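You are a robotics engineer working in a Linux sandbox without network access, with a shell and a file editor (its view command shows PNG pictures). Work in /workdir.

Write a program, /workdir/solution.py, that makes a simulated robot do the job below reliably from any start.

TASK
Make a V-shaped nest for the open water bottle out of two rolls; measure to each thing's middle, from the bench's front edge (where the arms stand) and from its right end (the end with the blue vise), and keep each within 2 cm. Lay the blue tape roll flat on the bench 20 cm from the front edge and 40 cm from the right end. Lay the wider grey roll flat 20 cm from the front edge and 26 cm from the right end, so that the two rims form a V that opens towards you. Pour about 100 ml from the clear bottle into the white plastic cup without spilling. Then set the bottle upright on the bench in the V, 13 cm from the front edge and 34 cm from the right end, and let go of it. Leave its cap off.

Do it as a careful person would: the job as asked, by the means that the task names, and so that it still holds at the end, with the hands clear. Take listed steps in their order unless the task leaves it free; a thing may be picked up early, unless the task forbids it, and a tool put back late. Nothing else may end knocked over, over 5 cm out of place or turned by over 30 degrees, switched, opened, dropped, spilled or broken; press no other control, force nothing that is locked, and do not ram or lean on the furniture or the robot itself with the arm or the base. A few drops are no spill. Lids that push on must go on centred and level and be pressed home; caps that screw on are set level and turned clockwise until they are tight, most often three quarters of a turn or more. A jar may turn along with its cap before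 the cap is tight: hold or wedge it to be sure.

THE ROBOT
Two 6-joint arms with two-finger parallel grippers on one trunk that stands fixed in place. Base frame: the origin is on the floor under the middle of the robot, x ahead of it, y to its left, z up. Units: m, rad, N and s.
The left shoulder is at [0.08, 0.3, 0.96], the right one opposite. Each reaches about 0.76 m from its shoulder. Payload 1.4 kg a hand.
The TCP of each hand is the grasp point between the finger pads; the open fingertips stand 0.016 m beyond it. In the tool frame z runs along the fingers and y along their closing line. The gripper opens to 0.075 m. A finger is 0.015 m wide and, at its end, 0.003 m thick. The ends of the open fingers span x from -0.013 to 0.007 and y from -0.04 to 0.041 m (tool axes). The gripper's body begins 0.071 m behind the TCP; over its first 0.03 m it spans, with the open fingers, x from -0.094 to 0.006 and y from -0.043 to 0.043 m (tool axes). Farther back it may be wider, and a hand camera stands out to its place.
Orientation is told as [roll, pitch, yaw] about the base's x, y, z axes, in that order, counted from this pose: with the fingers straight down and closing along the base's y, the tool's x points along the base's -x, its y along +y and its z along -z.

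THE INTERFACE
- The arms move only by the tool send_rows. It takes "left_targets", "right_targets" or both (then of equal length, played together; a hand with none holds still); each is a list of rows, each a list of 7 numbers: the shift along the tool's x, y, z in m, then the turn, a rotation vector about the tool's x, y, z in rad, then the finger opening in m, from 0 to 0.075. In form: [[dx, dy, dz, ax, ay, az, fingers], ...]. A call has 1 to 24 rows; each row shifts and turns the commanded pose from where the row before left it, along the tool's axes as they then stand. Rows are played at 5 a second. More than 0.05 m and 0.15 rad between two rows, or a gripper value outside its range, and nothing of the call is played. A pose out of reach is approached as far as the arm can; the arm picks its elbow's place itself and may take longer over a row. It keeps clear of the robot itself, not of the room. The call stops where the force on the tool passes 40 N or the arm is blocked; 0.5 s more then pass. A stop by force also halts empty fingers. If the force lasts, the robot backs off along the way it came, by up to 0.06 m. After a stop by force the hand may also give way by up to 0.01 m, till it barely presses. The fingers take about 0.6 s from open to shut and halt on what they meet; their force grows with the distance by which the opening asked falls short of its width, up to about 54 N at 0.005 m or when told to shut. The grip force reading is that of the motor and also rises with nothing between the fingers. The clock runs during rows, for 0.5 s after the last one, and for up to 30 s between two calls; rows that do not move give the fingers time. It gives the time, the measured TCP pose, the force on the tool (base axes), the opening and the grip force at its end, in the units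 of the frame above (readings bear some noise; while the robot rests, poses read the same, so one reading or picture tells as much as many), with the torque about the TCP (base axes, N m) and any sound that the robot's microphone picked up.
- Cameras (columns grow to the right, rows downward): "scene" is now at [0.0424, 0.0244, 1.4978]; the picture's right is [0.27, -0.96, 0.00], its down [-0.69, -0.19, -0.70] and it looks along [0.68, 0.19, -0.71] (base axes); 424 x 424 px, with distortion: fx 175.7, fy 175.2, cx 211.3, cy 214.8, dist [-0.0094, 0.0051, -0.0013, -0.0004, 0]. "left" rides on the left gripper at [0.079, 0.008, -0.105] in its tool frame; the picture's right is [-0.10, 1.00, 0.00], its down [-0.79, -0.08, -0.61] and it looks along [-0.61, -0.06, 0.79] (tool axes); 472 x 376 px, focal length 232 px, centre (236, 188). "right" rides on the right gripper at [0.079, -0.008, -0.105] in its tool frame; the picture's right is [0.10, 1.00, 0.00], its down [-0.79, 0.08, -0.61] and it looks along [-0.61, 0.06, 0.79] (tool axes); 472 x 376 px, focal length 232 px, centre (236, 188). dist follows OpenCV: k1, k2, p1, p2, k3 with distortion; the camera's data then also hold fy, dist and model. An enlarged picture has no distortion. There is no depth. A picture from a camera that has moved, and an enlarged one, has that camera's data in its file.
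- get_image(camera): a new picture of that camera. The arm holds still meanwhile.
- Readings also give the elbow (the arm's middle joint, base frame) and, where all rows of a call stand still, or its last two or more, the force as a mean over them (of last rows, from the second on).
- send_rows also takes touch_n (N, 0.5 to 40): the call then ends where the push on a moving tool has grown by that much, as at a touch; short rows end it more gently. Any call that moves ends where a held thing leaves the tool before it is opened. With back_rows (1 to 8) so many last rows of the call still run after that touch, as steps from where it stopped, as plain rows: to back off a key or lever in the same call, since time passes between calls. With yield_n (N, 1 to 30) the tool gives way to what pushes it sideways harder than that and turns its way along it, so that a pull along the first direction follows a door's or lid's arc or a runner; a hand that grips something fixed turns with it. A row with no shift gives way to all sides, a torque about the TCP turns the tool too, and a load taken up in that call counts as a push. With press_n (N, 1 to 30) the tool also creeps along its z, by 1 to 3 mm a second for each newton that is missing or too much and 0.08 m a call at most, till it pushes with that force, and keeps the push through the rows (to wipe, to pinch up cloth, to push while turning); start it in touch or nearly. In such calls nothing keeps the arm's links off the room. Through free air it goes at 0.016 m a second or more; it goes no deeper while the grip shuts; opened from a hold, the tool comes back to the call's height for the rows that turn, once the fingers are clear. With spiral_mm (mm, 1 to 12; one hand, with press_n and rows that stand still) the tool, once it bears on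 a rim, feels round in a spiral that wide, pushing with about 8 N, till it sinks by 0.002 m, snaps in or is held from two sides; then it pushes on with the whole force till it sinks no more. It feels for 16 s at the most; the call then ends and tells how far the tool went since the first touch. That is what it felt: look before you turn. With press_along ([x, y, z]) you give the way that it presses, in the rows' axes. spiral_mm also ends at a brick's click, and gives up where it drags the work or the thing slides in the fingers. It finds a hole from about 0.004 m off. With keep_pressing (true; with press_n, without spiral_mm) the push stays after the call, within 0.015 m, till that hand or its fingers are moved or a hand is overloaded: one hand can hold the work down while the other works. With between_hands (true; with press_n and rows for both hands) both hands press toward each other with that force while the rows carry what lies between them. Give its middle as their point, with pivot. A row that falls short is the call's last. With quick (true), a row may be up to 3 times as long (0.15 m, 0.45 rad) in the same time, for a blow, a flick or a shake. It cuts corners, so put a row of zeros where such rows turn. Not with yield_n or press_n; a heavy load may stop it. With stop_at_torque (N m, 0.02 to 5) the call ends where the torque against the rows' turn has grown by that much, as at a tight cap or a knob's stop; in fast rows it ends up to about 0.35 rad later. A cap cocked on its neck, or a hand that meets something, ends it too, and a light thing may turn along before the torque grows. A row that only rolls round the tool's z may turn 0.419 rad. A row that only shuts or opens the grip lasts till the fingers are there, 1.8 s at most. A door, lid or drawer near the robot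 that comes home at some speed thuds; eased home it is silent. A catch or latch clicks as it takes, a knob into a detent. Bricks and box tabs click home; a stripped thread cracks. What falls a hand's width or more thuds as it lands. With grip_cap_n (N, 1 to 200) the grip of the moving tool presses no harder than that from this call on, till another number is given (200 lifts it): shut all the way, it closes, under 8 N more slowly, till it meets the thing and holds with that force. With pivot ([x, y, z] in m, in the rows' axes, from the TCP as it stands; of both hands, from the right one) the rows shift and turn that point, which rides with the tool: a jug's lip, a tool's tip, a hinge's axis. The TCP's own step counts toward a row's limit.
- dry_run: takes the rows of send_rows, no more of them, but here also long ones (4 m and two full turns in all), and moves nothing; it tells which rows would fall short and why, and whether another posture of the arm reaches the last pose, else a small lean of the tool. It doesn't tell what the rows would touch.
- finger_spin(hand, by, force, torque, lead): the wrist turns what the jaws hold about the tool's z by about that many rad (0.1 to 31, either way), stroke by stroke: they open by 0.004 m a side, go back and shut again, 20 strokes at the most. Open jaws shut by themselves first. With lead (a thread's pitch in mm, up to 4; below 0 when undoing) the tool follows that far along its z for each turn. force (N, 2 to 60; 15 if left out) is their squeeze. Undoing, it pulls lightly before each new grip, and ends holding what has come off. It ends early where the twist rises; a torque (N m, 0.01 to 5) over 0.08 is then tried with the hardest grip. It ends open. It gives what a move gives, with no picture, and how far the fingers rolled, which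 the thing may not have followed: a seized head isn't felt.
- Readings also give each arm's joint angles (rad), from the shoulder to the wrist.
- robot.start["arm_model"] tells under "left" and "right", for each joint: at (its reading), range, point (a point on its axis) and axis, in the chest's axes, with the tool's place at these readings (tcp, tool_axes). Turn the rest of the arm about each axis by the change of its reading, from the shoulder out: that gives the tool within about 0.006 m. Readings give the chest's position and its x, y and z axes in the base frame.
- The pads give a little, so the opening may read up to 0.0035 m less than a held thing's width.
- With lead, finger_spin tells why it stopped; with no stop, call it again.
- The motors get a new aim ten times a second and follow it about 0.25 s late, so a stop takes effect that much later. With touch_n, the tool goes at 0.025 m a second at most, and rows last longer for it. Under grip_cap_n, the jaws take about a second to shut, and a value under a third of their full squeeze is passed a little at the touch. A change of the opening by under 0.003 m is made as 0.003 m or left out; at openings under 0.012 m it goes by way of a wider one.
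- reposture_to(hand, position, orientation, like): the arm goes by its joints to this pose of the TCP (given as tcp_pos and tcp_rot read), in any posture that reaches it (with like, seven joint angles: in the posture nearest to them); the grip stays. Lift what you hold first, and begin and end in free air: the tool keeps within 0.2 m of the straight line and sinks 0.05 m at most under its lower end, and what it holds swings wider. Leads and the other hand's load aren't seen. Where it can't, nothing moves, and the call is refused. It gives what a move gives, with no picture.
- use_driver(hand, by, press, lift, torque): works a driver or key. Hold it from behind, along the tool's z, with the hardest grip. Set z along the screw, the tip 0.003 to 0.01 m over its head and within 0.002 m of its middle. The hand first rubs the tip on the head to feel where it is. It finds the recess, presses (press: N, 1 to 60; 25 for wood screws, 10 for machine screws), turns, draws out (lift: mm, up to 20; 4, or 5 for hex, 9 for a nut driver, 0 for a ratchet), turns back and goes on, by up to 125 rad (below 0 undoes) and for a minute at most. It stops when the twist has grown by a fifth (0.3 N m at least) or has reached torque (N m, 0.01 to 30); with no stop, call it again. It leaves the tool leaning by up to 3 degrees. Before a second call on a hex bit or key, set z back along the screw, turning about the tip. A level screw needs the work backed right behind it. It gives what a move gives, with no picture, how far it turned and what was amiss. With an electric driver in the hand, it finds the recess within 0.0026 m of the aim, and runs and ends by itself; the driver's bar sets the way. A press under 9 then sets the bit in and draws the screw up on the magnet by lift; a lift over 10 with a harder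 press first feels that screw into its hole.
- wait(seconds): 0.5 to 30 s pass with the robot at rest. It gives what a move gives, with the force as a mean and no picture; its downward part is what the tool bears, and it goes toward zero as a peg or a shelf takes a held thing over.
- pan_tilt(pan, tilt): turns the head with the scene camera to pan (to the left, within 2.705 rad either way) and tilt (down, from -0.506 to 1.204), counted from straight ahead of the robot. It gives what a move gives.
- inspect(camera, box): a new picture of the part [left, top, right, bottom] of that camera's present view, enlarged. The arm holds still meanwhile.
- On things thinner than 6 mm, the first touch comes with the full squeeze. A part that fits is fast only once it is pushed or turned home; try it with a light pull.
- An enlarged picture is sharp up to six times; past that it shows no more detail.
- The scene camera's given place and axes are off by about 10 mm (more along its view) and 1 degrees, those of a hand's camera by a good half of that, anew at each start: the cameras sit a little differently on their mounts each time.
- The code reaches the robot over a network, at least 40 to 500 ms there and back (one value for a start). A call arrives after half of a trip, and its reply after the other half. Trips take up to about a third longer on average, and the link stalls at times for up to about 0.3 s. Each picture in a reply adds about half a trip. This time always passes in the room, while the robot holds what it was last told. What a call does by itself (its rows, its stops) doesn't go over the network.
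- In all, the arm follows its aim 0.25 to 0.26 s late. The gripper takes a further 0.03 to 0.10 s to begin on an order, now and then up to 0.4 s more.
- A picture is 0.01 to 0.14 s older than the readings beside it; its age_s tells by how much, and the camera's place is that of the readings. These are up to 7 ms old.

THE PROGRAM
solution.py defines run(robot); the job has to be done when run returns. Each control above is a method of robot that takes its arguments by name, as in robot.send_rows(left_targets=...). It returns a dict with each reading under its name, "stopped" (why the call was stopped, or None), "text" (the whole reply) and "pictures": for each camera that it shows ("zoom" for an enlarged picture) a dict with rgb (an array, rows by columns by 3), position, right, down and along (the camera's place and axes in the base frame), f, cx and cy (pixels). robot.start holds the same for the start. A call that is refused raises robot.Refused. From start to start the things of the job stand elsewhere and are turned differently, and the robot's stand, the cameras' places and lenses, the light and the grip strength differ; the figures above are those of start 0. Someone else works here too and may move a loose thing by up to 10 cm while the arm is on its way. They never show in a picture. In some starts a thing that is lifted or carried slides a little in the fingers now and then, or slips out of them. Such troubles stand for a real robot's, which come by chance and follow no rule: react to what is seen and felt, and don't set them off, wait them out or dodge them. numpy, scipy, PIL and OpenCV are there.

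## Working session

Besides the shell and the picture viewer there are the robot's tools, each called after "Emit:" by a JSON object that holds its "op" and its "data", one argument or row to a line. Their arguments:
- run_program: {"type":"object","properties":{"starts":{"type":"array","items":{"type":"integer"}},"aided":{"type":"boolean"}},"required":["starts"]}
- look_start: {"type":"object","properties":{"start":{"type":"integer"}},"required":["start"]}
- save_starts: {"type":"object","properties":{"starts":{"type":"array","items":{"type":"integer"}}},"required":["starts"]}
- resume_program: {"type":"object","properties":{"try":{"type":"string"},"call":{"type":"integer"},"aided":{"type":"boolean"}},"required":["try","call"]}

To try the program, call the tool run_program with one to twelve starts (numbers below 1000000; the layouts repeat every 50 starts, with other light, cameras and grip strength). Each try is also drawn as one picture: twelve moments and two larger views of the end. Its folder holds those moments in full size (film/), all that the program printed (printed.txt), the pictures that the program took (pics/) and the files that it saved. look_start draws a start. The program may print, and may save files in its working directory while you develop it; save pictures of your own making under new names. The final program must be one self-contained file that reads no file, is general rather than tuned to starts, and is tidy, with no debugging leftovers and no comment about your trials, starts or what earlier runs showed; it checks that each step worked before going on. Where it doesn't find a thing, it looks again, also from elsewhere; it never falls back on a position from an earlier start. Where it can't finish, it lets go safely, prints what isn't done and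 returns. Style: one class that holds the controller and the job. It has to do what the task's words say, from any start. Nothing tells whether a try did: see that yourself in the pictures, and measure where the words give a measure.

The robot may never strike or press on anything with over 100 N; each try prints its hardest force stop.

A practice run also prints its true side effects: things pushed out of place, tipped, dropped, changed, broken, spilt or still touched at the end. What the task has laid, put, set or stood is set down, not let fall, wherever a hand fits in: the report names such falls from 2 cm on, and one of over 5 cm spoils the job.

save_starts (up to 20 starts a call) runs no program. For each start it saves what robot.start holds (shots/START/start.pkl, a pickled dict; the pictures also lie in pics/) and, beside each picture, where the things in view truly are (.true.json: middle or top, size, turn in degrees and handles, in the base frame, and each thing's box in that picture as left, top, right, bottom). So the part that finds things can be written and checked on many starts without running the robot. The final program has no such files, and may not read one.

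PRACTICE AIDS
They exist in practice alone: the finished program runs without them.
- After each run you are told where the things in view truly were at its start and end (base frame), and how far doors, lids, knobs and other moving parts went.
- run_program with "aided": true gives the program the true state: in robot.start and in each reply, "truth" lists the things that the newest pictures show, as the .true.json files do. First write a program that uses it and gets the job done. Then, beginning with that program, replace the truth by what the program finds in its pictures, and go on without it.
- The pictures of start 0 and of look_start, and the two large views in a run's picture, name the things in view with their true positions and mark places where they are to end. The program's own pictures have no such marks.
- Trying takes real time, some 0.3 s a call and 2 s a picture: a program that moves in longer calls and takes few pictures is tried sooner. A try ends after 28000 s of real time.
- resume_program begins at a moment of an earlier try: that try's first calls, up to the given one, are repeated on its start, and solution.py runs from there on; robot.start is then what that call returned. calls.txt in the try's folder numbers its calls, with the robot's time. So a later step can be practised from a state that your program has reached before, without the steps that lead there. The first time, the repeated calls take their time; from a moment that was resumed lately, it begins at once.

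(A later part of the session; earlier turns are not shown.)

```bash
cd /workdir && cat src/e_job.py src/f_pour.py dev/rec.py dev/build.sh dev/ed.py
```

```text
    # ------------------------------------------------------------------ looking

    def survey(self):
        """Look at the bench with both hands; find the arms' faults, the bench and the things."""
        for height, pitch in ((0.93, 0.25), (1.12, 0.6)):
            self.play({hand: self.line(hand, [0.27, BASE[hand][1], height], self.attitude(0.0, pitch), 0.03)
                       for hand in HANDS}, rest=0)
        views = []
        for index in range(len(SURVEY)):
            self.opening = dict.fromkeys(HANDS, OPEN if index < 3 else 0.0)
            self.play({hand: self.swing(hand, self.postures(hand, 0)[index], 0.04) for hand in HANDS}, rest=2)
            views += [self.photograph(hand) for hand in HANDS]
        tips = {hand: self.fingertips(views[first:6:2]) for first, hand in enumerate(HANDS)}
        sightings = self.track(views)
        self.adjust(views, sightings, {}, [(max(0.7, 20 * 0.55 ** turn), 0) for turn in range(10)], tips)
        self.find_bench(views)
        found = self.find(views[2:], 0.3)
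        misses = self.adjust(views, sightings, dict.fromkeys(found, 0.05),
                             [(0.7, reach) for reach in (6, 5, 4, 3, 3, 2, 2)], tips)
        self.keep_fixed_landmarks(misses)
        self.map_clutter(views)
        self.surveyed = dict(self.fault)
        if len(found) < len(THINGS):
            self.look_again()
        self.cup_home = self.place["cup"]

    def find(self, views, least):
        """Search the whole work area; gives the things that fit better than `least` somewhere."""
        known, self.place = self.place, {}
        for name in THINGS:
            place = self.search(name, views[::len(views) // 7 + 1], self.on_bench((0.2, 0.44)), (0.19, 0.42), 0.007)[0]
            place, score = self.search(name, views, place, 0.012, 0.002)
            note("find", name, len(views), score, self.measures(place) - [LIPPING, 0])
            if score > least:
                self.place[name] = place
        found, self.place = list(self.place), {**known, **self.place}
        return found

    def located_view(self, hand, blur=1.0):
        """A picture whose camera's pose has been fitted to the landmarks and the bench's edges."""
        view = self.photograph(hand, blur)
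        self.adjust([view], self.sightings_in([view]), {}, [(slack, 0) for slack in (6, 3, 1.5, 0.7)])
        return view

    def look_again(self):
        """Find all things anew: from where the hands are, then from more and more postures."""
        self.find([self.located_view(hand) for hand in HANDS], 0.5)
        views = []
        for indices in ((1, 2, 3), (0, 5), (6, 4)):
            for index, hand in product(indices, HANDS):
                posture = self.postures(hand, 0)[index]
                if self.airspace(hand, posture, self.aim[OTHER[hand]]) > 0.02:
                    self.opening[hand] = 0.0
                    self.travel(hand, posture)
                    views.append(self.located_view(hand))
            found = self.find(views, 0.3)
            self.adjust(views, self.sightings_in(views), dict.fromkeys(found, 0.01),
                        [(0.7, reach) for reach in (4, 3, 2, 2)])
            if len(found) == len(THINGS):
                note("places", {name: self.measures(place) - [LIPPING, 0] for name, place in self.place.items()})
                return
        raise LookupError("not found: " + ", ".join(name for name in THINGS if name not in found))

    def shows(self, view, name):
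        """Whether enough of a thing should show in a view to go by."""
        return self.agreement(view, *self.outline(name, self.place[name], view.eye, 24), (name,))[1].mean() > 0.35

    def confirm(self, view, name, reach):
        """Where a view shows a thing, which must be within `reach` of where it is expected."""
        place, score = self.search(name, [view], self.place[name], reach, 0.002)
        elsewhere, rival = self.search(name, [view], self.place[name], 0.12, 0.004)
        note("confirm", view.hand, name, score, rival, place - self.place[name], elsewhere - self.place[name])
        if score < 0.2 or rival > score + 0.1:
            raise RuntimeError("the %s is not where it was" % name)
        return place

    def watch(self, hand, measured=(), close=()):
        """Check from this hand that all is in its place, and measure some things anew.

        Things that lie `close` to these are enlarged too, to go by."""
        view = self.located_view(hand)
        spreads = {}
        for name in THINGS:
            if (name in measured or name != self.holds()) and self.shows(view, name):
                place = self.confirm(view, name, 0.024 if name in measured else 0.012)
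                spreads[name] = 0.001
                if name in measured or np.linalg.norm(place - self.place[name]) > 0.007:
                    self.place[name], spreads[name] = place, 0.01
                if name in close or spreads[name] > 0.001:
                    view.close_ups[name] = self.close_up(view, name)
        self.adjust([view], self.sightings_in([view]), spreads, [(0.7, reach) for reach in (3, 2, 1.5, 1)])
        note("watch", {name: self.measures(self.place[name]) - [LIPPING, 0] for name in spreads})
        return view

    def sight(self, grip, reach):
        """Tell from the hand's own camera just where the hand is against the thing before it."""
        view = self.located_view(grip.hand, 2.5)
        before = self.place[grip.name]
        self.place[grip.name] = self.confirm(view, grip.name, reach)
        self.adjust([view], self.sightings_in([view]), {grip.name: 0.004}, [(0.7, pixels) for pixels in (9, 6, 4, 3, 2)])
        note("sight", grip.name, self.place[grip.name] - before,
             self.pose_at(grip.hand, view.joints + view.play)[0] - self.pose_at(grip.hand, view.joints)[0])
        self.fault[grip.hand] = self.fault[grip.hand] + np.pad(view.play, (0, 9))

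    # ------------------------------------------------------------------ handling

    def holds(self):
        """The name of the thing that a hand has shut on, if any."""
        return self.grip.name if self.grip and not self.opening[self.grip.hand] else None

    def post_watcher(self, grip, name, points, busy, steep=0.45):
        """Bring the other hand to where its camera will see the points."""
        hand = OTHER[grip.hand]
        self.opening[hand] = 0.0
        self.travel(hand, self.station(hand, points, name, np.vstack([self.aim[grip.hand], busy]), grip, steep))

    def watch_over(self, grip, place, busy):
        """Post the other hand to see the thing as it is set down at a place."""
        points = self.outline(grip.name, place, BASE[OTHER[grip.hand]] + EZ, 16)[0]
        self.post_watcher(grip, grip.name, points, np.vstack([busy, self.holding(grip, place)]))

    def pick_up(self, grip):
        """Go in stage by stage, with a look at each; shut the jaws and lift."""
        hand, name, hold = grip.hand, grip.name, HOLDS[grip.name]
        self.opening[hand] = hold.opening
        self.travel(hand, self.way_in(grip, self.place[name], 0))
        self.settle(hand, 0.003)
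        self.grip = grip
        self.watch(OTHER[hand])
        for stage in range(3):
            self.sight(grip, 0.006 if stage else 0.014)
            path = self.way_in(grip, self.place[name], stage + np.linspace(0, 1, 7)[1:])
            self.creep(hand, path, 3 if stage else 6)
            if stage < 2:
                self.settle(hand, 0.002)
        note("arrived", self.lag(hand))
        if np.linalg.norm(self.lag(hand)) > 0.008:
            raise RuntimeError("something is in the fingers' way at the %s" % name)
        self.robot.get_image(camera=hand)  # DEV
        self.set_jaws(hand, 0.0, grip_cap_n=hold.force)
        self.check_grip()
        self.robot.get_image(camera=hand)  # DEV
        grip.offset[2] += self.lag(hand)[2]
        self.play({hand: self.holding(grip, self.place[name], np.linspace(0, LIFT, 5))}, hold.weight)
        self.settle(hand, 0.003)
        self.check_grip()
        self.robot.get_image(camera=hand)  # DEV

    def check_grip(self):
        width, usual = self.reading[self.grip.hand + "_gripper_width"], HOLDS[self.grip.name].width
        note("width", width)
        if not 0.5 * usual < width < usual + 0.007:
            raise RuntimeError("the %s is not in the grip" % self.grip.name)

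    def carry(self, way, short=0.0):
        """Carry the held thing along the way, up to `short` before its end; gives where it is then."""
        run = np.cumsum(np.linalg.norm(np.diff(way, axis=0, prepend=way[:1]), axis=1))
        length = max(run[-1] - short, 0.0)
        left = np.linspace(1, 0, int(length / 0.009) + 3)[1:] ** 1.3
        places = np.transpose([np.interp(length * (1 - left), run, part) for part in way.T])
        self.creep(self.grip.hand, self.holding(self.grip, places, LIFT))
        self.check_grip()
        self.robot.get_image(camera=self.grip.hand)  # DEV
        self.place[self.grip.name] = places[-1]
        return places[-1]

    def lower(self, spot):
        """Stand the held thing on the bench, and let the bench take its weight."""
        grip = self.grip
        self.play({grip.hand: self.holding(grip, spot, [0.008, 0.005])})
        self.settle(grip.hand, 0.001)
        self.play({grip.hand: self.holding(grip, spot, [0.003, 0.001, 0.0])}, rest=0)
        self.play({grip.hand: self.holding(grip, spot, [-0.001, -0.002, -0.003])}, 0.0)

    def put_down(self, way, within):
        """Carry the held thing to the end of the way, set it down till it is right, and let go."""
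        grip, name, goal = self.grip, self.grip.name, way[-1]
        near = [other for other in THINGS
                if np.linalg.norm(self.place[other] - goal) < RADIUS[other] + RADIUS[name] + 0.015]
        spot = self.carry(way, max(0.0, 0.008 - self.elbow_room(name, goal)))
        for attempt in range(5):
            self.lower(spot)
            self.watch(OTHER[grip.hand], [name], near)
            miss = goal - self.place[name]
            note("miss", miss, within)
            if np.linalg.norm(miss) < within or attempt == 4:
                break
            self.play({grip.hand: self.holding(grip, spot, [0.0, 0.004, 0.008])}, HOLDS[name].weight)
            spot, self.place[name] = spot + miss, goal
        self.let_go()
        self.watch(OTHER[grip.hand], [name], near)

    def let_go(self):
        """Open the jaws and draw the hand out by its way in."""
        hand, hold = self.grip.hand, HOLDS[self.grip.name]
        self.set_jaws(hand, hold.opening)
        tcp, axes = self.pose_at(hand, self.aim[hand])
        ahead = np.cross(axes[:, 1], EZ)
        for (back, lift), stride in zip(hold.way[1::-1], (2, 8)):
            self.creep(hand, self.line(hand, tcp - back * ahead + lift * EZ, axes, 0.009), stride)
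        self.grip, self.fault = None, dict(self.surveyed)

    def break_off(self):
        """After trouble: set down what is held, and take the hand away."""
        if self.grip:
            hand = self.grip.hand
            if self.holds() and self.reading[hand + "_gripper_width"] > 0.002:
                tcp, axes = self.pose_at(hand, self.aim[hand])
                self.play({hand: self.line(hand, self.raised(tcp[:2], self.grip.offset[2]), axes, 0.003)}, 0.0)
            self.take_over(hand)
            self.let_go()

    def clear_off(self, hand):
        """Take a hand up and out of the other's way."""
        self.travel(hand, self.postures(hand, 0)[0])

    def move(self, plan, within):
        grip = plan.grip
        note("MOVE", grip.name, grip.hand, np.degrees([grip.turn, grip.pitch]), grip.offset[1], self.measures(plan.way[[0, -1]]).ravel() - [LIPPING, 0, LIPPING, 0], plan.cost)
        self.watch_over(grip, plan.way[-1], plan.passes)
        self.pick_up(grip)
        self.put_down(plan.way, within)

    # ------------------------------------------------------------------ the job

    def share_out(self):
        """Settle the final places; gives the things that may stay, and the slack there is."""
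        self.final, slack = self.arrange(())
        if slack < 0:
            self.cup_leeway += 0.02
            return self.share_out()
        stay = []
        for name in THINGS if self.poured else THINGS[:3]:
            final, left = self.arrange([*stay, name])
            if left > (min(0.006, slack - 0.001) if name == "cup" and "tape" not in stay else min(0.003, slack / 4)):
                self.final = final
                stay.append(name)
        return stay, slack

    def with_way_made(self, planner, blockers):
        """The plan itself, or else a plan that takes something out of its way."""
        for count in range(len(blockers) + 1):
            for but in combinations(blockers, count):
                plan = planner(but)
                if plan and not but:
                    return plan
                for blocker in but if plan else ():
                    parking = self.plan_parking(blocker, plan)
                    if parking:
                        return parking
        return None

    def with_cup_placed(self, planner, *arguments):
        """What a planner would give if the cup stood in its final place."""
        now, self.place["cup"] = self.place["cup"], self.final["cup"]
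        plan = planner(*arguments)
        self.place["cup"] = now
        return plan

    def next_plan(self, stay):
        """The next move: the task's steps in their order, with the cup shifted as they need it."""
        def bring(name):
            blockers = [other for other in ("bottle", "cup", "grey") if other != name and (other == "cup" or other not in stay)]
            return self.with_way_made(partial(self.plan_carry, name, self.final[name]), blockers)

        if "tape" not in stay:
            cup_first = ("cup" not in stay and not self.plan_carry("tape", self.final["tape"], ("bottle",))
                         and self.with_cup_placed(self.plan_carry, "tape", self.final["tape"], ("bottle",)))
            return cup_first and bring("cup") or bring("tape")
        if "grey" not in stay:
            return bring("grey")
        if self.poured:
            return "bottle" not in stay and bring("bottle") or "cup" not in stay and bring("cup")
        cup_first = "cup" not in stay and getattr(self.with_cup_placed(self.plan_pour), "finishes", False)
        return cup_first and bring("cup") or self.plan_pour() or "cup" not in stay and bring("cup")

    def water_level(self, empty, close):
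        """The height of the water line on the cup's far wall, against a picture of the empty cup."""
        toward = self.place["cup"] - empty.eye[:2]
        angles = np.arctan2(toward[1], toward[0]) + np.linspace(-0.8, 0.8, 41)
        heights = np.arange(CUP_FLOOR - 0.004, 0.06, 0.00025)[:, None, None]
        wall = np.stack([np.cos(angles), np.sin(angles), 0 * angles], -1) * (CUP_INSIDE + CUP_FLARE * heights)
        pixels = np.float32(self.project(empty, self.raised(self.place["cup"]) + wall + heights * EZ))
        before, now = (np.log(cv2.remap(view.image, pixels, None, cv2.INTER_LINEAR) + 10) for view in (empty, close))
        change = np.median(now - before, axis=1)
        tint = change[:, 1:].mean(1) - change[:, 0]
        step = -ndimage.gaussian_filter1d(tint, 2, order=1) * 5
        note("level", heights[step.argmax(), 0], step.max())
        return heights.ravel()[step.argmax()] if step.max() > 0.012 else CUP_FLOOR

    @staticmethod
    def volume(level):
        """The millilitres that fill the cup to a level."""
        return 1e6 * np.pi * (CUP_INSIDE + CUP_FLARE * (level + CUP_FLOOR) / 2) ** 2 * (level - CUP_FLOOR)

    def tilt_to(self, plan, start, end, pace=2.5):
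        tilts = np.linspace(start, end, int(abs(end - start) / pace) + 2)[1:]
        self.creep(plan.grip.hand, self.pouring(plan.grip, plan.side, plan.higher, np.radians(tilts)), 6)

    def pour(self, plan):
        """Tilt the bottle step by step while the other hand watches the water rise in the cup."""
        grip = plan.grip
        hand, watcher = grip.hand, OTHER[grip.hand]
        note("POUR", hand, np.degrees([grip.turn, grip.pitch]), plan.side, plan.higher, plan.finishes)
        around = np.arange(12) * np.pi / 6
        level = self.raised(self.place["cup"] + 0.036 * np.c_[np.cos(around), np.sin(around)], 0.03)
        self.post_watcher(grip, "cup", level, plan.passes, 0.75)
        self.pick_up(grip)
        self.carry(plan.way)
        self.watch(watcher, ["cup"])
        tilt = 50.0
        try:
            self.tilt_to(plan, 0.0, tilt)
            self.settle(hand, 0.002)
            view = self.watch(watcher, ["cup"])
            empty = view.close_ups["cup"]
            self.robot.get_image(camera=hand)  # DEV
            while self.poured < POUR_ML - 7 and tilt < 92:
                step = np.clip((POUR_ML - self.poured) / 35, 0.4, 2.5)
                self.tilt_to(plan, tilt, tilt + step)
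                self.correct(hand)
                tilt += step
                self.reading = self.robot.wait(seconds=1.5)
                self.poured = self.volume(self.water_level(empty, self.close_up(view, "cup")))
                note("tilt", tilt, self.poured)
            self.robot.get_image(camera=hand)  # DEV
        finally:
            self.tilt_to(plan, tilt, 0.0, 4)
        self.water_level(empty, self.close_up(view, "cup"))
        self.poured = max(self.poured, 1)
        self.share_out()
        way = self.way_to_nest(grip, plan.way[-1])
        if way is None:
            way = plan.way[-1:]
        self.watch_over(grip, way[-1], self.holding(grip, way, LIFT))
        self.put_down(way, 0.003)

    def step(self):
        """Do the next thing that is to be done; gives False if nothing is."""
        stay, slack = self.share_out()
        if len(stay) == len(THINGS):
            return False
        plan = self.next_plan(stay)
        if not plan:
            raise LookupError("no way was found to go on")
        if self.airspace(plan.grip.hand, self.aim[plan.grip.hand], self.aim[OTHER[plan.grip.hand]]) < 0.02:
            self.clear_off(plan.grip.hand)
        if hasattr(plan, "side"):
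            self.pour(plan)
        else:
            exact = np.linalg.norm(plan.way[-1] - self.final[plan.grip.name]) < 0.001
            self.move(plan, np.clip(slack / 2, 0.0007, 0.003) if exact else 0.008)
        return True

    def work(self):
        self.survey()
        note("places", {name: self.measures(place) - [LIPPING, 0] for name, place in self.place.items()})
        troubles = 0
        for _ in range(16):
            try:
                if not self.step():
                    self.look_again()
                    if not self.step():
                        break
            except RuntimeError as trouble:
                print(trouble)
                note("TROUBLE", trouble)
                troubles += 1
                self.break_off()
                if troubles > 3:
                    break
                self.look_again()


# ---- dev recorder
import pickle as _pk, traceback as _tb, copy as _cp
_R=[None]; _QUIET=("watch","width","level","tilt")
def _f(a):
    if isinstance(a,dict): return ' '.join('%s=%s'%(k,_f(v)) for k,v in a.items())
    if isinstance(a,np.ndarray): return str((a*1000).round(1).tolist() if np.abs(a).max()<1 else a.round(1).tolist()).replace(' ','')
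    return '%.4g'%a if isinstance(a,(float,np.floating)) else str(a)
def note(*a):
    t='%d %s'%(len(_R[0].log)-1,' '.join(map(_f,a))); _R[0].notes.append(t)
class _Rec:
    def __init__(s, r): s.r=r; s.start=r.start; s.Refused=r.Refused; s.log=[('start',{},r.start)]; s.notes=[]; s.job=None; s.states={}
    def __getattr__(s, n):
        def f(**k):
            a=getattr(s.r,n)(**k); s.log.append((n,k,a))
            j=s.job; s.states[len(s.log)-1]=_cp.deepcopy({x:getattr(j,x,None) for x in ('aim','command','trim','load','fault','place','grip','opening','bench','final','poured')})
            return a
        return f
def run(robot):
    r=_R[0]=_Rec(robot); job=r.job=NestJob(r)
    try: job.work()
    except Exception: print(''.join(_tb.format_exc().splitlines(True)[-7:]))
    finally:
        _pk.dump((r.log,r.notes),open('log.pkl','wb')); open('notes.txt','w').write('\n'.join(r.notes)+'\n')
        _pk.dump((r.states,{k:v for k,v in job.__dict__.items() if k!='robot'}),open('state.pkl','wb'))
cd /workdir; cat src/*.py dev/rec.py > solution.py; python -c "import ast;ast.parse(open('solution.py').read())"; wc -l solution.py
A,B,C,D,E,F=['/workdir/src/'+n for n in ('a_head.py','b_arm.py','c_see.py','d_plan.py','e_job.py','f_pour.py')]
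def sub(f,a,b):
    s=open(f).read(); assert s.count(a)==1,(f,a,s.count(a)); open(f,'w').write(s.replace(a,b))
def between(f,a,b,new):
    s=open(f).read(); assert s.count(a)==1,(f,a,s.count(a)); i=s.index(a); k=s.index(b,i) if b else len(s); open(f,'w').write(s[:i]+new+s[k:])
```

```bash
cd /workdir; cat dev/sim.py; cat dev/lg.py dev/t18.py dev/t19.py; ls runs dev
```

```text
# offline plan check on true layouts
from off import *
S.note=lambda *a:None
def make(s):
    d,V,sg,tips=pickle.load(open('dev/e100.pkl','rb')); r=Fake('runs/010_start100'); j=S.NestJob(r); T=truth(s); j.landmarks=d['landmarks']
    j.bench=np.append(T.pop('corner')-[.004,0],0); j.place={n:T[n]+[.0023*(n=='cup'),0] for n in S.THINGS}; j.cup_home=j.place['cup']
    m=np.stack(np.indices(S.MAP_SHAPE),-1)*S.MAP_STEP; occ=np.zeros(S.MAP_SHAPE,bool)
    for u0,u1,v0,v1 in((.275,.5,.68,1),(.09,.175,.79,1),(.2,.28,.72,.80),(.26,.36,0,.17),(.42,.5,.34,.52)): occ|=(m[...,0]>=u0)&(m[...,0]<=u1)&(m[...,1]>=v0)&(m[...,1]<=v1)
    for n in S.THINGS: occ&=np.linalg.norm(j.on_bench(m)-j.place[n],axis=-1)>S.RADIUS[n]+.025
    j.clutter=S.ndimage.distance_transform_edt(~occ)*S.MAP_STEP
    return j
def run(s):
    j=make(s); t=time.time(); o=[]
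    for it in range(10):
        stay,slack=j.share_out()
        if it==0: o.append('slack %.1f'%(slack*1e3))
        if len(stay)==4: break
        p=j.next_plan(stay)
        if not p: o.append('FAIL '+str(stay)); break
        g=p.grip; pour=hasattr(p,'side')
        o.append('%s%s %s t%d p%d s%d %s c%.1f'%('POUR'*pour,g.name,g.hand[0],round(np.degrees(g.turn)),round(np.degrees(g.pitch)),p.side if pour else np.sign(g.offset[1]),(j.measures(p.way[-1])*1e3-[4,0]).round().astype(int).tolist(),p.cost)+(' h%d'%(p.higher*1e3) if pour else ''))
        j.place[g.name]=p.way[-1]
        if pour:
            j.poured=100; j.share_out()
            way=j.carry_way(g,p.way[-1],j.final['bottle'])[0]
            if way is not None and np.isfinite(j.strain(g,j.way_in(g,way[-1]),S.OPEN,()).max()): j.place['bottle']=way[-1]; o.append('->%s'%(j.measures(way[-1])*1e3-[4,0]).round().astype(int).tolist())
    return '%d (%.0fs) '%(s,time.time()-t)+' | '.join(o)
if __name__=='__main__':
    from multiprocessing import Pool
    with Pool(2) as P:
        for l in P.imap(run,[int(a) for a in sys.argv[1:]] or range(50)): print(l,flush=True)
from off import *
import sys
NAMES={"painter's tape roll":'tape','edge banding roll':'grey','water bottle':'bottle','empty mixing cup':'cup'}
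class Run:
    def __init__(s,run):
        s.dir=run if '/' in run else glob.glob('/workdir/runs/%s_start%s'%tuple(run.split(':')))[0]
        s.log,s.notes=pickle.load(open(s.dir+'/log.pkl','rb')); s.states,d=pickle.load(open(s.dir+'/state.pkl','rb'))
        s.j=S.NestJob.__new__(S.NestJob); s.j.__dict__=d; s.start=s.log[0][2]
    def at(s,i):
        s.j.__dict__.update({k:v for k,v in pickle.loads(pickle.dumps(s.states[i])).items()}); s.j.reading=[a for n,k,a in s.log[:i+1] if 'left_tcp_pos' in a][-1]; s.j.robot=s; s.i=i; return s.j
    def get_image(s,camera): return s.log[s.i][2]
    def inspect(s,camera,box): s.i+=1; return s.log[s.i][2]
    def view(s,i):
        j=s.at(i); S.note=lambda *a:None; v=j.located_view(s.log[i][1]['camera']); v.rgb=s.log[i][2]['pictures'][v.hand]['rgb']; return j,v
    def truth(s,i): return {NAMES[t['name']]:t for t in (s.log[i][2].get('truth') or []) if t['name'] in NAMES}
    def pic(s,i): return np.ascontiguousarray(list(s.log[i][2]['pictures'].values())[0]['rgb'][::-1,::-1])
    def show(s,a,b):
        for i in range(a,min(b+1,len(s.log))):
            n,k,r=s.log[i]; j=s.at(i)
            if n in('send_rows','wait'):
                hs=[h for h in S.HANDS if h+'_targets' in k] or ([j.grip.hand] if j.grip else [])
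                for h in hs:
                    p,A=j.pose_at(h,j.joints(h)); pa,Aa=j.pose_at(h,j.aim[h])
                    print(i,'%.1f'%r['clock'],h[0],len(k.get(h+'_targets',[])),'tcp',(np.append(j.measures(p[:2])-[.004,0],p[2]-.86)*1e3).round().astype(int),'err',((p-pa)*1e3).round(1),np.degrees(j.joints(h)-j.aim[h]).round(1),'w %.4f'%r[h+'_gripper_width'],'F',r[h+'_force'],r['stopped'] or '',r.get('sound') or '')
            else: print(i,n,k.get('camera'),{n:(t['centre'],t['tilt']) for n,t in s.truth(i).items()})
if __name__=='__main__': Run(sys.argv[1]).show(int(sys.argv[2]),int(sys.argv[3]))
from lg import *
# montage of pictures: run:start:i,i,i ...
ims=[]
for a in sys.argv[2:]:
    r,s,I=a.split(':'); R=Run(r+':'+s)
    for i in map(int,I.split(',')):
        while 'pictures' not in R.log[i][2] or not R.log[i][2]['pictures']: i+=1
        im=R.pic(i); cv2.putText(im,'%s:%d'%(s,i),(4,16),0,.55,(255,255,0),1); ims.append(im)
c=int(sys.argv[1]); ims+=[ims[0]*0]*(-len(ims)%c)
M=np.vstack([np.hstack(ims[i:i+c]) for i in range(0,len(ims),c)]); k=min(1,1420/M.shape[1])
cv2.imwrite('/tmp/a.png',cv2.resize(M,None,fx=k,fy=k,interpolation=cv2.INTER_AREA)[...,::-1])
from lg import *
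import re
# watcher measures against truth
for a in sys.argv[1:]:
    R=Run(a); T0={NAMES.get(t['name'],t['name']):t for c in R.start['truth'] for t in [c]}
    corner=truth(int(a.split(':')[1]))['corner']; print('==',a)
    for n in R.notes:
        w=n.split(); i=int(w[0])
        if w[1] in('MOVE','POUR','station','TROUBLE'): print('\n'+n[:70],end=' ')
        if w[1] in('watch','places'):
            k=i
            while not R.truth(k): k-=1
            T=R.truth(k); o=[]
            for m in re.finditer(r'(\w+)=\[(.*?),(.*?)\]',n):
                if m[1] in T:
                    c=np.array(T[m[1]]['centre'][:2])
                    o.append(m[1][0]+'%+.0f%+.0f'%tuple(np.array([float(m[2]),float(m[3])])-(c-corner)*1e3))
            print('|',i,' '.join(o),end=' ')
    print()
dev:
ba.py
ba2.py
ba3.py
base.py
build.sh
chk.py
e100.pkl
e101.pkl
e102.pkl
e103.pkl
e104.pkl
e105.pkl
e106.pkl
e108.pkl
e109.pkl
e111.pkl
ed.py
kin.py
lg.py
meas.py
mont.py
off.py
ov.py
p1.py
p2.py
p3.py
p4.py
p5.py
plot.py
poses.pkl
rec.py
sim.py
t.py
t1.py
t10.py
t11.py
t12.py
t13.py
t14.py
t15.py
t16.py
t17.py
t18.py
t19.py
t2.py
t20.py
t21.py
t22.py
t23.py
t24.py
t25.py
t26.py
t3.py
t4.py
t5.py
t6.py
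t7.py
t8.py
t9.py
t_survey.py
tips.py
tr0.pkl
tr3.pkl
tr4.pkl
true0.pkl
true3.pkl
true4.pkl
vp.py

runs:
002_start1
005_start0
006_start0
006_start3
006_start4
007_start25
008_start25
009_start25
010_start100
010_start101
010_start102
010_start103
010_start104
010_start105
010_start106
010_start107
010_start108
010_start109
010_start110
010_start111
011_start1
011_start25
012_start1
012_start14
012_start25
012_start8
```

```bash
cd /workdir && cat runs/012_start1/notes.txt | cut -c1-220 | head -150; cat dev/t17.py dev/t25.py
```

```text
23 find tape 12 0.5546 [185.0,641.0]
23 find grey 12 0.7681 [148.0,122.0]
23 find cup 12 0.5256 [207.0,489.0]
23 find bottle 12 0.6337 [60.0,571.0]
23 places tape=[190.3,652.9] grey=[151.4,126.8] cup=[213.9,498.4] bottle=[61.8,582.6]
23 MOVE bottle left [0.0,73.0] 0 [61.8,582.6,46.0,750.0] 0.5711
23 station right 8307 0.2005 0.541
29 confirm right tape 0.9058 0.9057 [-6.0,-2.0] [0.0,0.0]
29 confirm right cup 0.6744 0.6469 [-2.0,-2.0] [0.0,0.0]
29 confirm right bottle 0.7788 0.7584 [-2.0,0.0] [0.0,0.0]
29 watch tape=[189.9,653.3] cup=[213.7,498.0] bottle=[61.2,583.0]
30 confirm left bottle 0.3587 0.3571 [-14.0,2.0] [-12.0,0.0]
30 sight bottle [-12.1,0.9] [-0.4,-0.6,-1.1]
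32 confirm left bottle 0.468 0.4546 [4.0,-2.0] [12.0,-4.0]
32 sight bottle [4.4,-1.3] [1.2,-0.4,1.5]
35 confirm left bottle 0.4453 0.4643 [6.0,-2.0] [12.0,-4.0]
35 sight bottle [4.2,-1.5] [-0.2,0.5,0.2]
37 arrived [-1.1,-1.6,-0.6]
39 width 0.0629
42 width 0.0629
49 width 0.0629
59 confirm right tape 0.8972 0.8847 [0.0,-2.0] [0.0,-4.0]
59 confirm right cup 0.6329 0.6283 [-2.0,0.0] [0.0,0.0]
59 confirm right bottle 0.7147 0.7 [2.0,6.0] [0.0,4.0]
60 watch tape=[190.8,653.5] cup=[213.8,498.3] bottle=[49.4,757.1]
60 miss [-3.4,-7.1] 0.008
67 confirm right tape 0.8952 0.8862 [-2.0,-6.0] [-4.0,-4.0]
67 confirm right cup 0.6277 0.6189 [-2.0,-4.0] [-4.0,-4.0]
67 confirm right bottle 0.6902 0.6835 [-2.0,-6.0] [-4.0,-8.0]
68 watch tape=[190.6,652.5] cup=[213.4,497.7] bottle=[49.4,755.5]
68 MOVE tape left [-12.0,42.0] -0.047 [190.6,652.5,204.0,391.6] 0.9008
68 station right 6897 0.1851 0.4904
73 confirm right tape 0.8216 0.801 [-2.0,-4.0] [0.0,0.0]
73 confirm right cup 0.6986 0.6986 [-4.0,0.0] [-4.0,0.0]
73 confirm right bottle 0.6327 0.6277 [-6.0,-6.0] [68.0,56.0]
74 watch tape=[188.6,650.3] cup=[212.6,496.7] bottle=[44.4,758.5]
75 confirm left tape 0.9212 0.9086 [0.0,2.0] [0.0,4.0]
75 sight tape [-1.6,1.7] [0.0,-0.4,-2.1]
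77 confirm left tape 0.9264 0.8998 [-2.0,-2.0] [0.0,0.0]
77 sight tape [-0.4,-1.3] [0.4,1.2,-0.8]
80 confirm left tape 0.8861 0.8861 [0.0,0.0] [0.0,0.0]
80 sight tape [-0.3,0.7] [-0.1,0.5,-0.1]
82 arrived [1.0,-0.7,0.6]
84 width 0.0221
88 width 0.0221
102 width 0.0221
112 confirm right tape 0.9132 0.9132 [0.0,-4.0] [0.0,-4.0]
113 confirm right bottle 0.6291 0.6291 [-4.0,-4.0] [-4.0,-4.0]
113 watch tape=[204.1,386.8] bottle=[43.8,757.7]
113 miss [-0.1,4.8] 0.003
123 confirm right tape 0.9185 0.9185 [-4.0,0.0] [-4.0,0.0]
124 confirm right bottle 0.6611 0.6562 [0.0,-6.0] [0.0,-8.0]
124 watch tape=[201.9,392.4] bottle=[43.0,757.5]
124 miss [2.1,-0.8] 0.003
131 confirm right tape 0.8854 0.884 [0.0,-2.0] [0.0,-4.0]
132 confirm right cup 0.5677 0.5381 [-6.0,-2.0] [-8.0,-4.0]
133 confirm right bottle 0.615 0.6145 [2.0,-4.0] [0.0,-12.0]
133 watch tape=[202.6,390.8] cup=[211.4,498.4] bottle=[43.8,755.3]
133 MOVE grey right [-12.0,40.0] -0.049 [151.4,126.8,201.6,253.0] 0.5429
133 station left 29908 0.781 0.3233
139 confirm left tape 0.9453 0.9408 [2.0,6.0] [0.0,4.0]
139 confirm left bottle 0.598 0.598 [0.0,12.0] [0.0,12.0]
140 watch tape=[202.4,393.6] bottle=[43.1,760.3]
141 confirm right grey 0.8606 0.8472 [-2.0,0.0] [0.0,0.0]
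141 sight grey [-2.6,-0.4] [0.5,-0.8,-1.7]
144 confirm right grey 0.8602 0.8393 [-2.0,-2.0] [0.0,0.0]
144 sight grey [-0.6,-0.3] [-0.4,2.4,0.0]
147 confirm right grey 0.8466 0.8376 [-2.0,0.0] [0.0,0.0]
147 sight grey [-0.8,-0.1] [-0.1,-1.7,0.4]
149 arrived [-1.1,-0.3,0.1]
151 width 0.046
154 width 0.046
160 width 0.046
165 confirm left tape 0.9407 0.9371 [2.0,2.0] [0.0,0.0]
166 confirm left grey 0.7766 0.753 [4.0,-2.0] [4.0,0.0]
167 confirm left bottle 0.6198 0.5801 [0.0,2.0] [4.0,4.0]
167 watch tape=[201.3,394.8] grey=[202.7,253.0] bottle=[43.8,758.5]
167 miss [-1.1,-0.1] 0.003
174 confirm left tape 0.9387 0.9387 [4.0,0.0] [4.0,0.0]
175 confirm left grey 0.8421 0.818 [2.0,-2.0] [0.0,0.0]
176 confirm left bottle 0.5779 0.5779 [0.0,8.0] [0.0,8.0]
177 watch tape=[201.6,394.5] grey=[203.0,252.6] bottle=[43.2,759.3]
177 POUR left [24.0,80.0] 1 0 True
177 station right 25353 0.7488 0.4342
182 confirm right tape 0.9551 0.9414 [2.0,-4.0] [4.0,-4.0]
182 confirm right grey 0.8751 0.8371 [2.0,-4.0] [0.0,-4.0]
182 confirm right cup 0.8429 0.8415 [0.0,-2.0] [0.0,-4.0]
182 watch tape=[202.2,393.6] grey=[203.0,252.6] cup=[211.5,497.9]
183 confirm left bottle 0.4428 0.4361 [-8.0,-14.0] [-8.0,-12.0]
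183 sight bottle [-6.3,-12.8] [-0.5,-1.0,-1.4]
188 confirm left bottle 0.5244 0.5244 [4.0,4.0] [4.0,4.0]
188 sight bottle [1.8,2.0] [-0.4,1.1,-0.5]
191 confirm left bottle 0.5966 0.594 [2.0,2.0] [0.0,0.0]
191 sight bottle [0.7,1.4] [0.0,-0.2,-1.7]
193 arrived [1.0,-0.5,1.4]
195 width 0.0629
198 width 0.0629
205 width 0.0629
207 confirm right tape 0.9567 0.9438 [2.0,-4.0] [4.0,-4.0]
207 confirm right grey 0.8835 0.867 [2.0,-4.0] [4.0,-4.0]
207 confirm right cup 0.8355 0.8274 [0.0,-2.0] [0.0,-4.0]
208 watch tape=[203.5,391.9] grey=[203.0,252.4] cup=[212.0,496.5]
213 confirm right tape 0.9489 0.9351 [0.0,-2.0] [0.0,-4.0]
213 confirm right grey 0.8835 0.839 [2.0,-4.0] [4.0,-4.0]
213 confirm right cup 0.7124 0.7435 [0.0,-2.0] [-16.0,-120.0]
214 watch tape=[203.5,390.4] grey=[202.5,252.0] cup=[211.6,496.1]
218 level [-0.2] 0.006236
218 tilt 52.5 0
221 level [30.5] 0.006216
221 tilt 55 0
224 level [15.5] 0.005577
224 tilt 57.5 0
227 level [0.2] 0.005436
227 tilt 60 0
230 level [1.5] 0.004723
230 tilt 62.5 0
233 level [18.8] 0.008812
233 tilt 65 0
236 level [1.0] 0.01002
236 tilt 67.5 0
239 level [17.2] 0.004711
239 tilt 70 0
242 level [2.0] 0.005581
242 tilt 72.5 0
245 level [11.8] 0.01081
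245 tilt 75 0
248 level [15.0] 0.0107
248 tilt 77.5 0
251 level [13.0] 0.02388
251 tilt 80 39.46
254 level [21.2] 0.04533
254 tilt 81.73 72.94
257 level [23.0] 0.03957
257 tilt 82.5 80.15
260 level [25.8] 0.02972
260 tilt 83.07 91.55
263 level [25.0] 0.038
263 tilt 83.47 88.43
266 level [28.0] 0.04943
266 tilt 83.87 101
272 level [26.0] 0.05551
272 station right 5064 0.4901 0.3591
284 width 0.0629
290 confirm right tape 0.8471 0.8111 [-6.0,2.0] [-4.0,4.0]
291 confirm right grey 0.8694 0.8424 [2.0,-2.0] [0.0,-4.0]
292 confirm right bottle 0.678 0.6197 [6.0,0.0] [4.0,0.0]
293 watch tape=[203.5,393.4] grey=[204.0,251.7] bottle=[128.3,337.5]
293 miss [-6.3,-2.0] 0.003
303 confirm right tape 0.9296 0.9296 [-4.0,0.0] [-4.0,0.0]
304 confirm right grey 0.8696 0.8696 [0.0,0.0] [0.0,0.0]
from sim import *
j=make(1); j.place={'cup':j.place['cup'],'bottle':j.place['bottle']}
for g in j.grips('bottle'):
    if g.hand=='left' and abs(g.turn+np.radians(12))<.01:
        for hi in (0,.015,.035):
            T=np.arange(0,91,5); q=j.pouring(g,1,hi,np.radians(T))
            m,r=j.bottle_balls(g,q); G=np.array([[j.gaps(m[i,k:k+1],r[k:k+1],('bottle',)) for k in range(len(r))] for i in range(len(T))]); a=np.unravel_index(G.argmin(),G.shape)
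            m,r=j.arm_balls('left',q,.062); H=np.array([[j.gaps(m[i,k:k+1],r[k:k+1],('bottle',)) for k in range(len(r))] for i in range(len(T))]); b=np.unravel_index(H.argmin(),H.shape)
            Z=m[...,2]-r-.86; c=np.unravel_index(Z.argmin(),Z.shape); e=j.ease(q)
            print(round(np.degrees(g.pitch)),g.offset[2].round(3),hi,'bottle %.3f t%d b%d'%(G.min(),T[a[0]],a[1]),'hand %.3f t%d b%d'%(H.min(),T[b[0]],b[1]),'bench %.3f t%d b%d'%(Z.min(),T[c[0]],c[1]),'ease %.2f t%d'%(e.min(),T[e.argmin()]),q[e.argmin()])
from lg import *
ims=[]
for a,i0,i in (('012:1',213,245),('012:14',272,307),('012:1',306,306),('012:1',167,167)):
    R=Run(a)
    while R.log[i0][0]!='get_image': i0-=1;i-=1
    j,v=R.view(i0); corner=truth(int(a.split(':')[1]))['corner']; held=j.holds()
    for n,t in R.truth(i0).items():
        if n!='cup': j.place[n]=j.on_bench(np.array(t['centre'][:2])-corner+[.004,0])
    j.adjust([v],j.sightings_in([v]),{n:.0003 for n in j.place if n!=held},[(.7,r) for r in (6,4,3,2,1.5)])
    k=1 if i!=i0 else 2.2
    if i!=i0: c=j.prepare(R.log[i][2]['pictures']['zoom']); c.eye,c.axes=v.eye,v.axes; im=R.log[i][2]['pictures']['zoom']['rgb'].copy(); k=1.5
    else: c=v; im=v.rgb
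    im=cv2.resize(im,None,fx=k,fy=k,interpolation=cv2.INTER_CUBIC); im=np.clip((im/255.)**.6*255,0,255).astype(np.uint8)
    j=R.at(i); h=j.grip.hand; w=j.reading[h+'_gripper_width']; m,r=j.arm_balls(h,j.joints(h),w)
    for n,(p,d,rr) in enumerate(zip(j.project(c,m)*k,(m-c.eye)@c.axes[:,2],r)):
        if d>.03 and n<35: cv2.circle(im,tuple(map(int,p)),int(c.focal*k*rr/d),(255,255,0) if n<24 else (0,255,255),1)
    t,A=j.pose_at(h,j.joints(h))
    P=np.array([[x,y,z] for x in(-.094,.006) for y in(-.043,.043) for z in(-.071,-.101)]); u=j.project(c,t+P@A.T)*k
    for p in range(8):
        for q in range(p):
            if (P[p]!=P[q]).sum()==1: cv2.line(im,tuple(map(int,u[p])),tuple(map(int,u[q])),(255,0,0),1)
    if i==i0:
        c0=np.clip(u.mean(0).astype(int),[354,282],[im.shape[1]-354,im.shape[0]-282]); im=im[c0[1]-282:c0[1]+282,c0[0]-354:c0[0]+354]
    ims.append(im[::-1,::-1])
cv2.imwrite('/tmp/a.png',np.vstack([np.hstack(ims[:2]),np.hstack(ims[2:])])[...,::-1])
```

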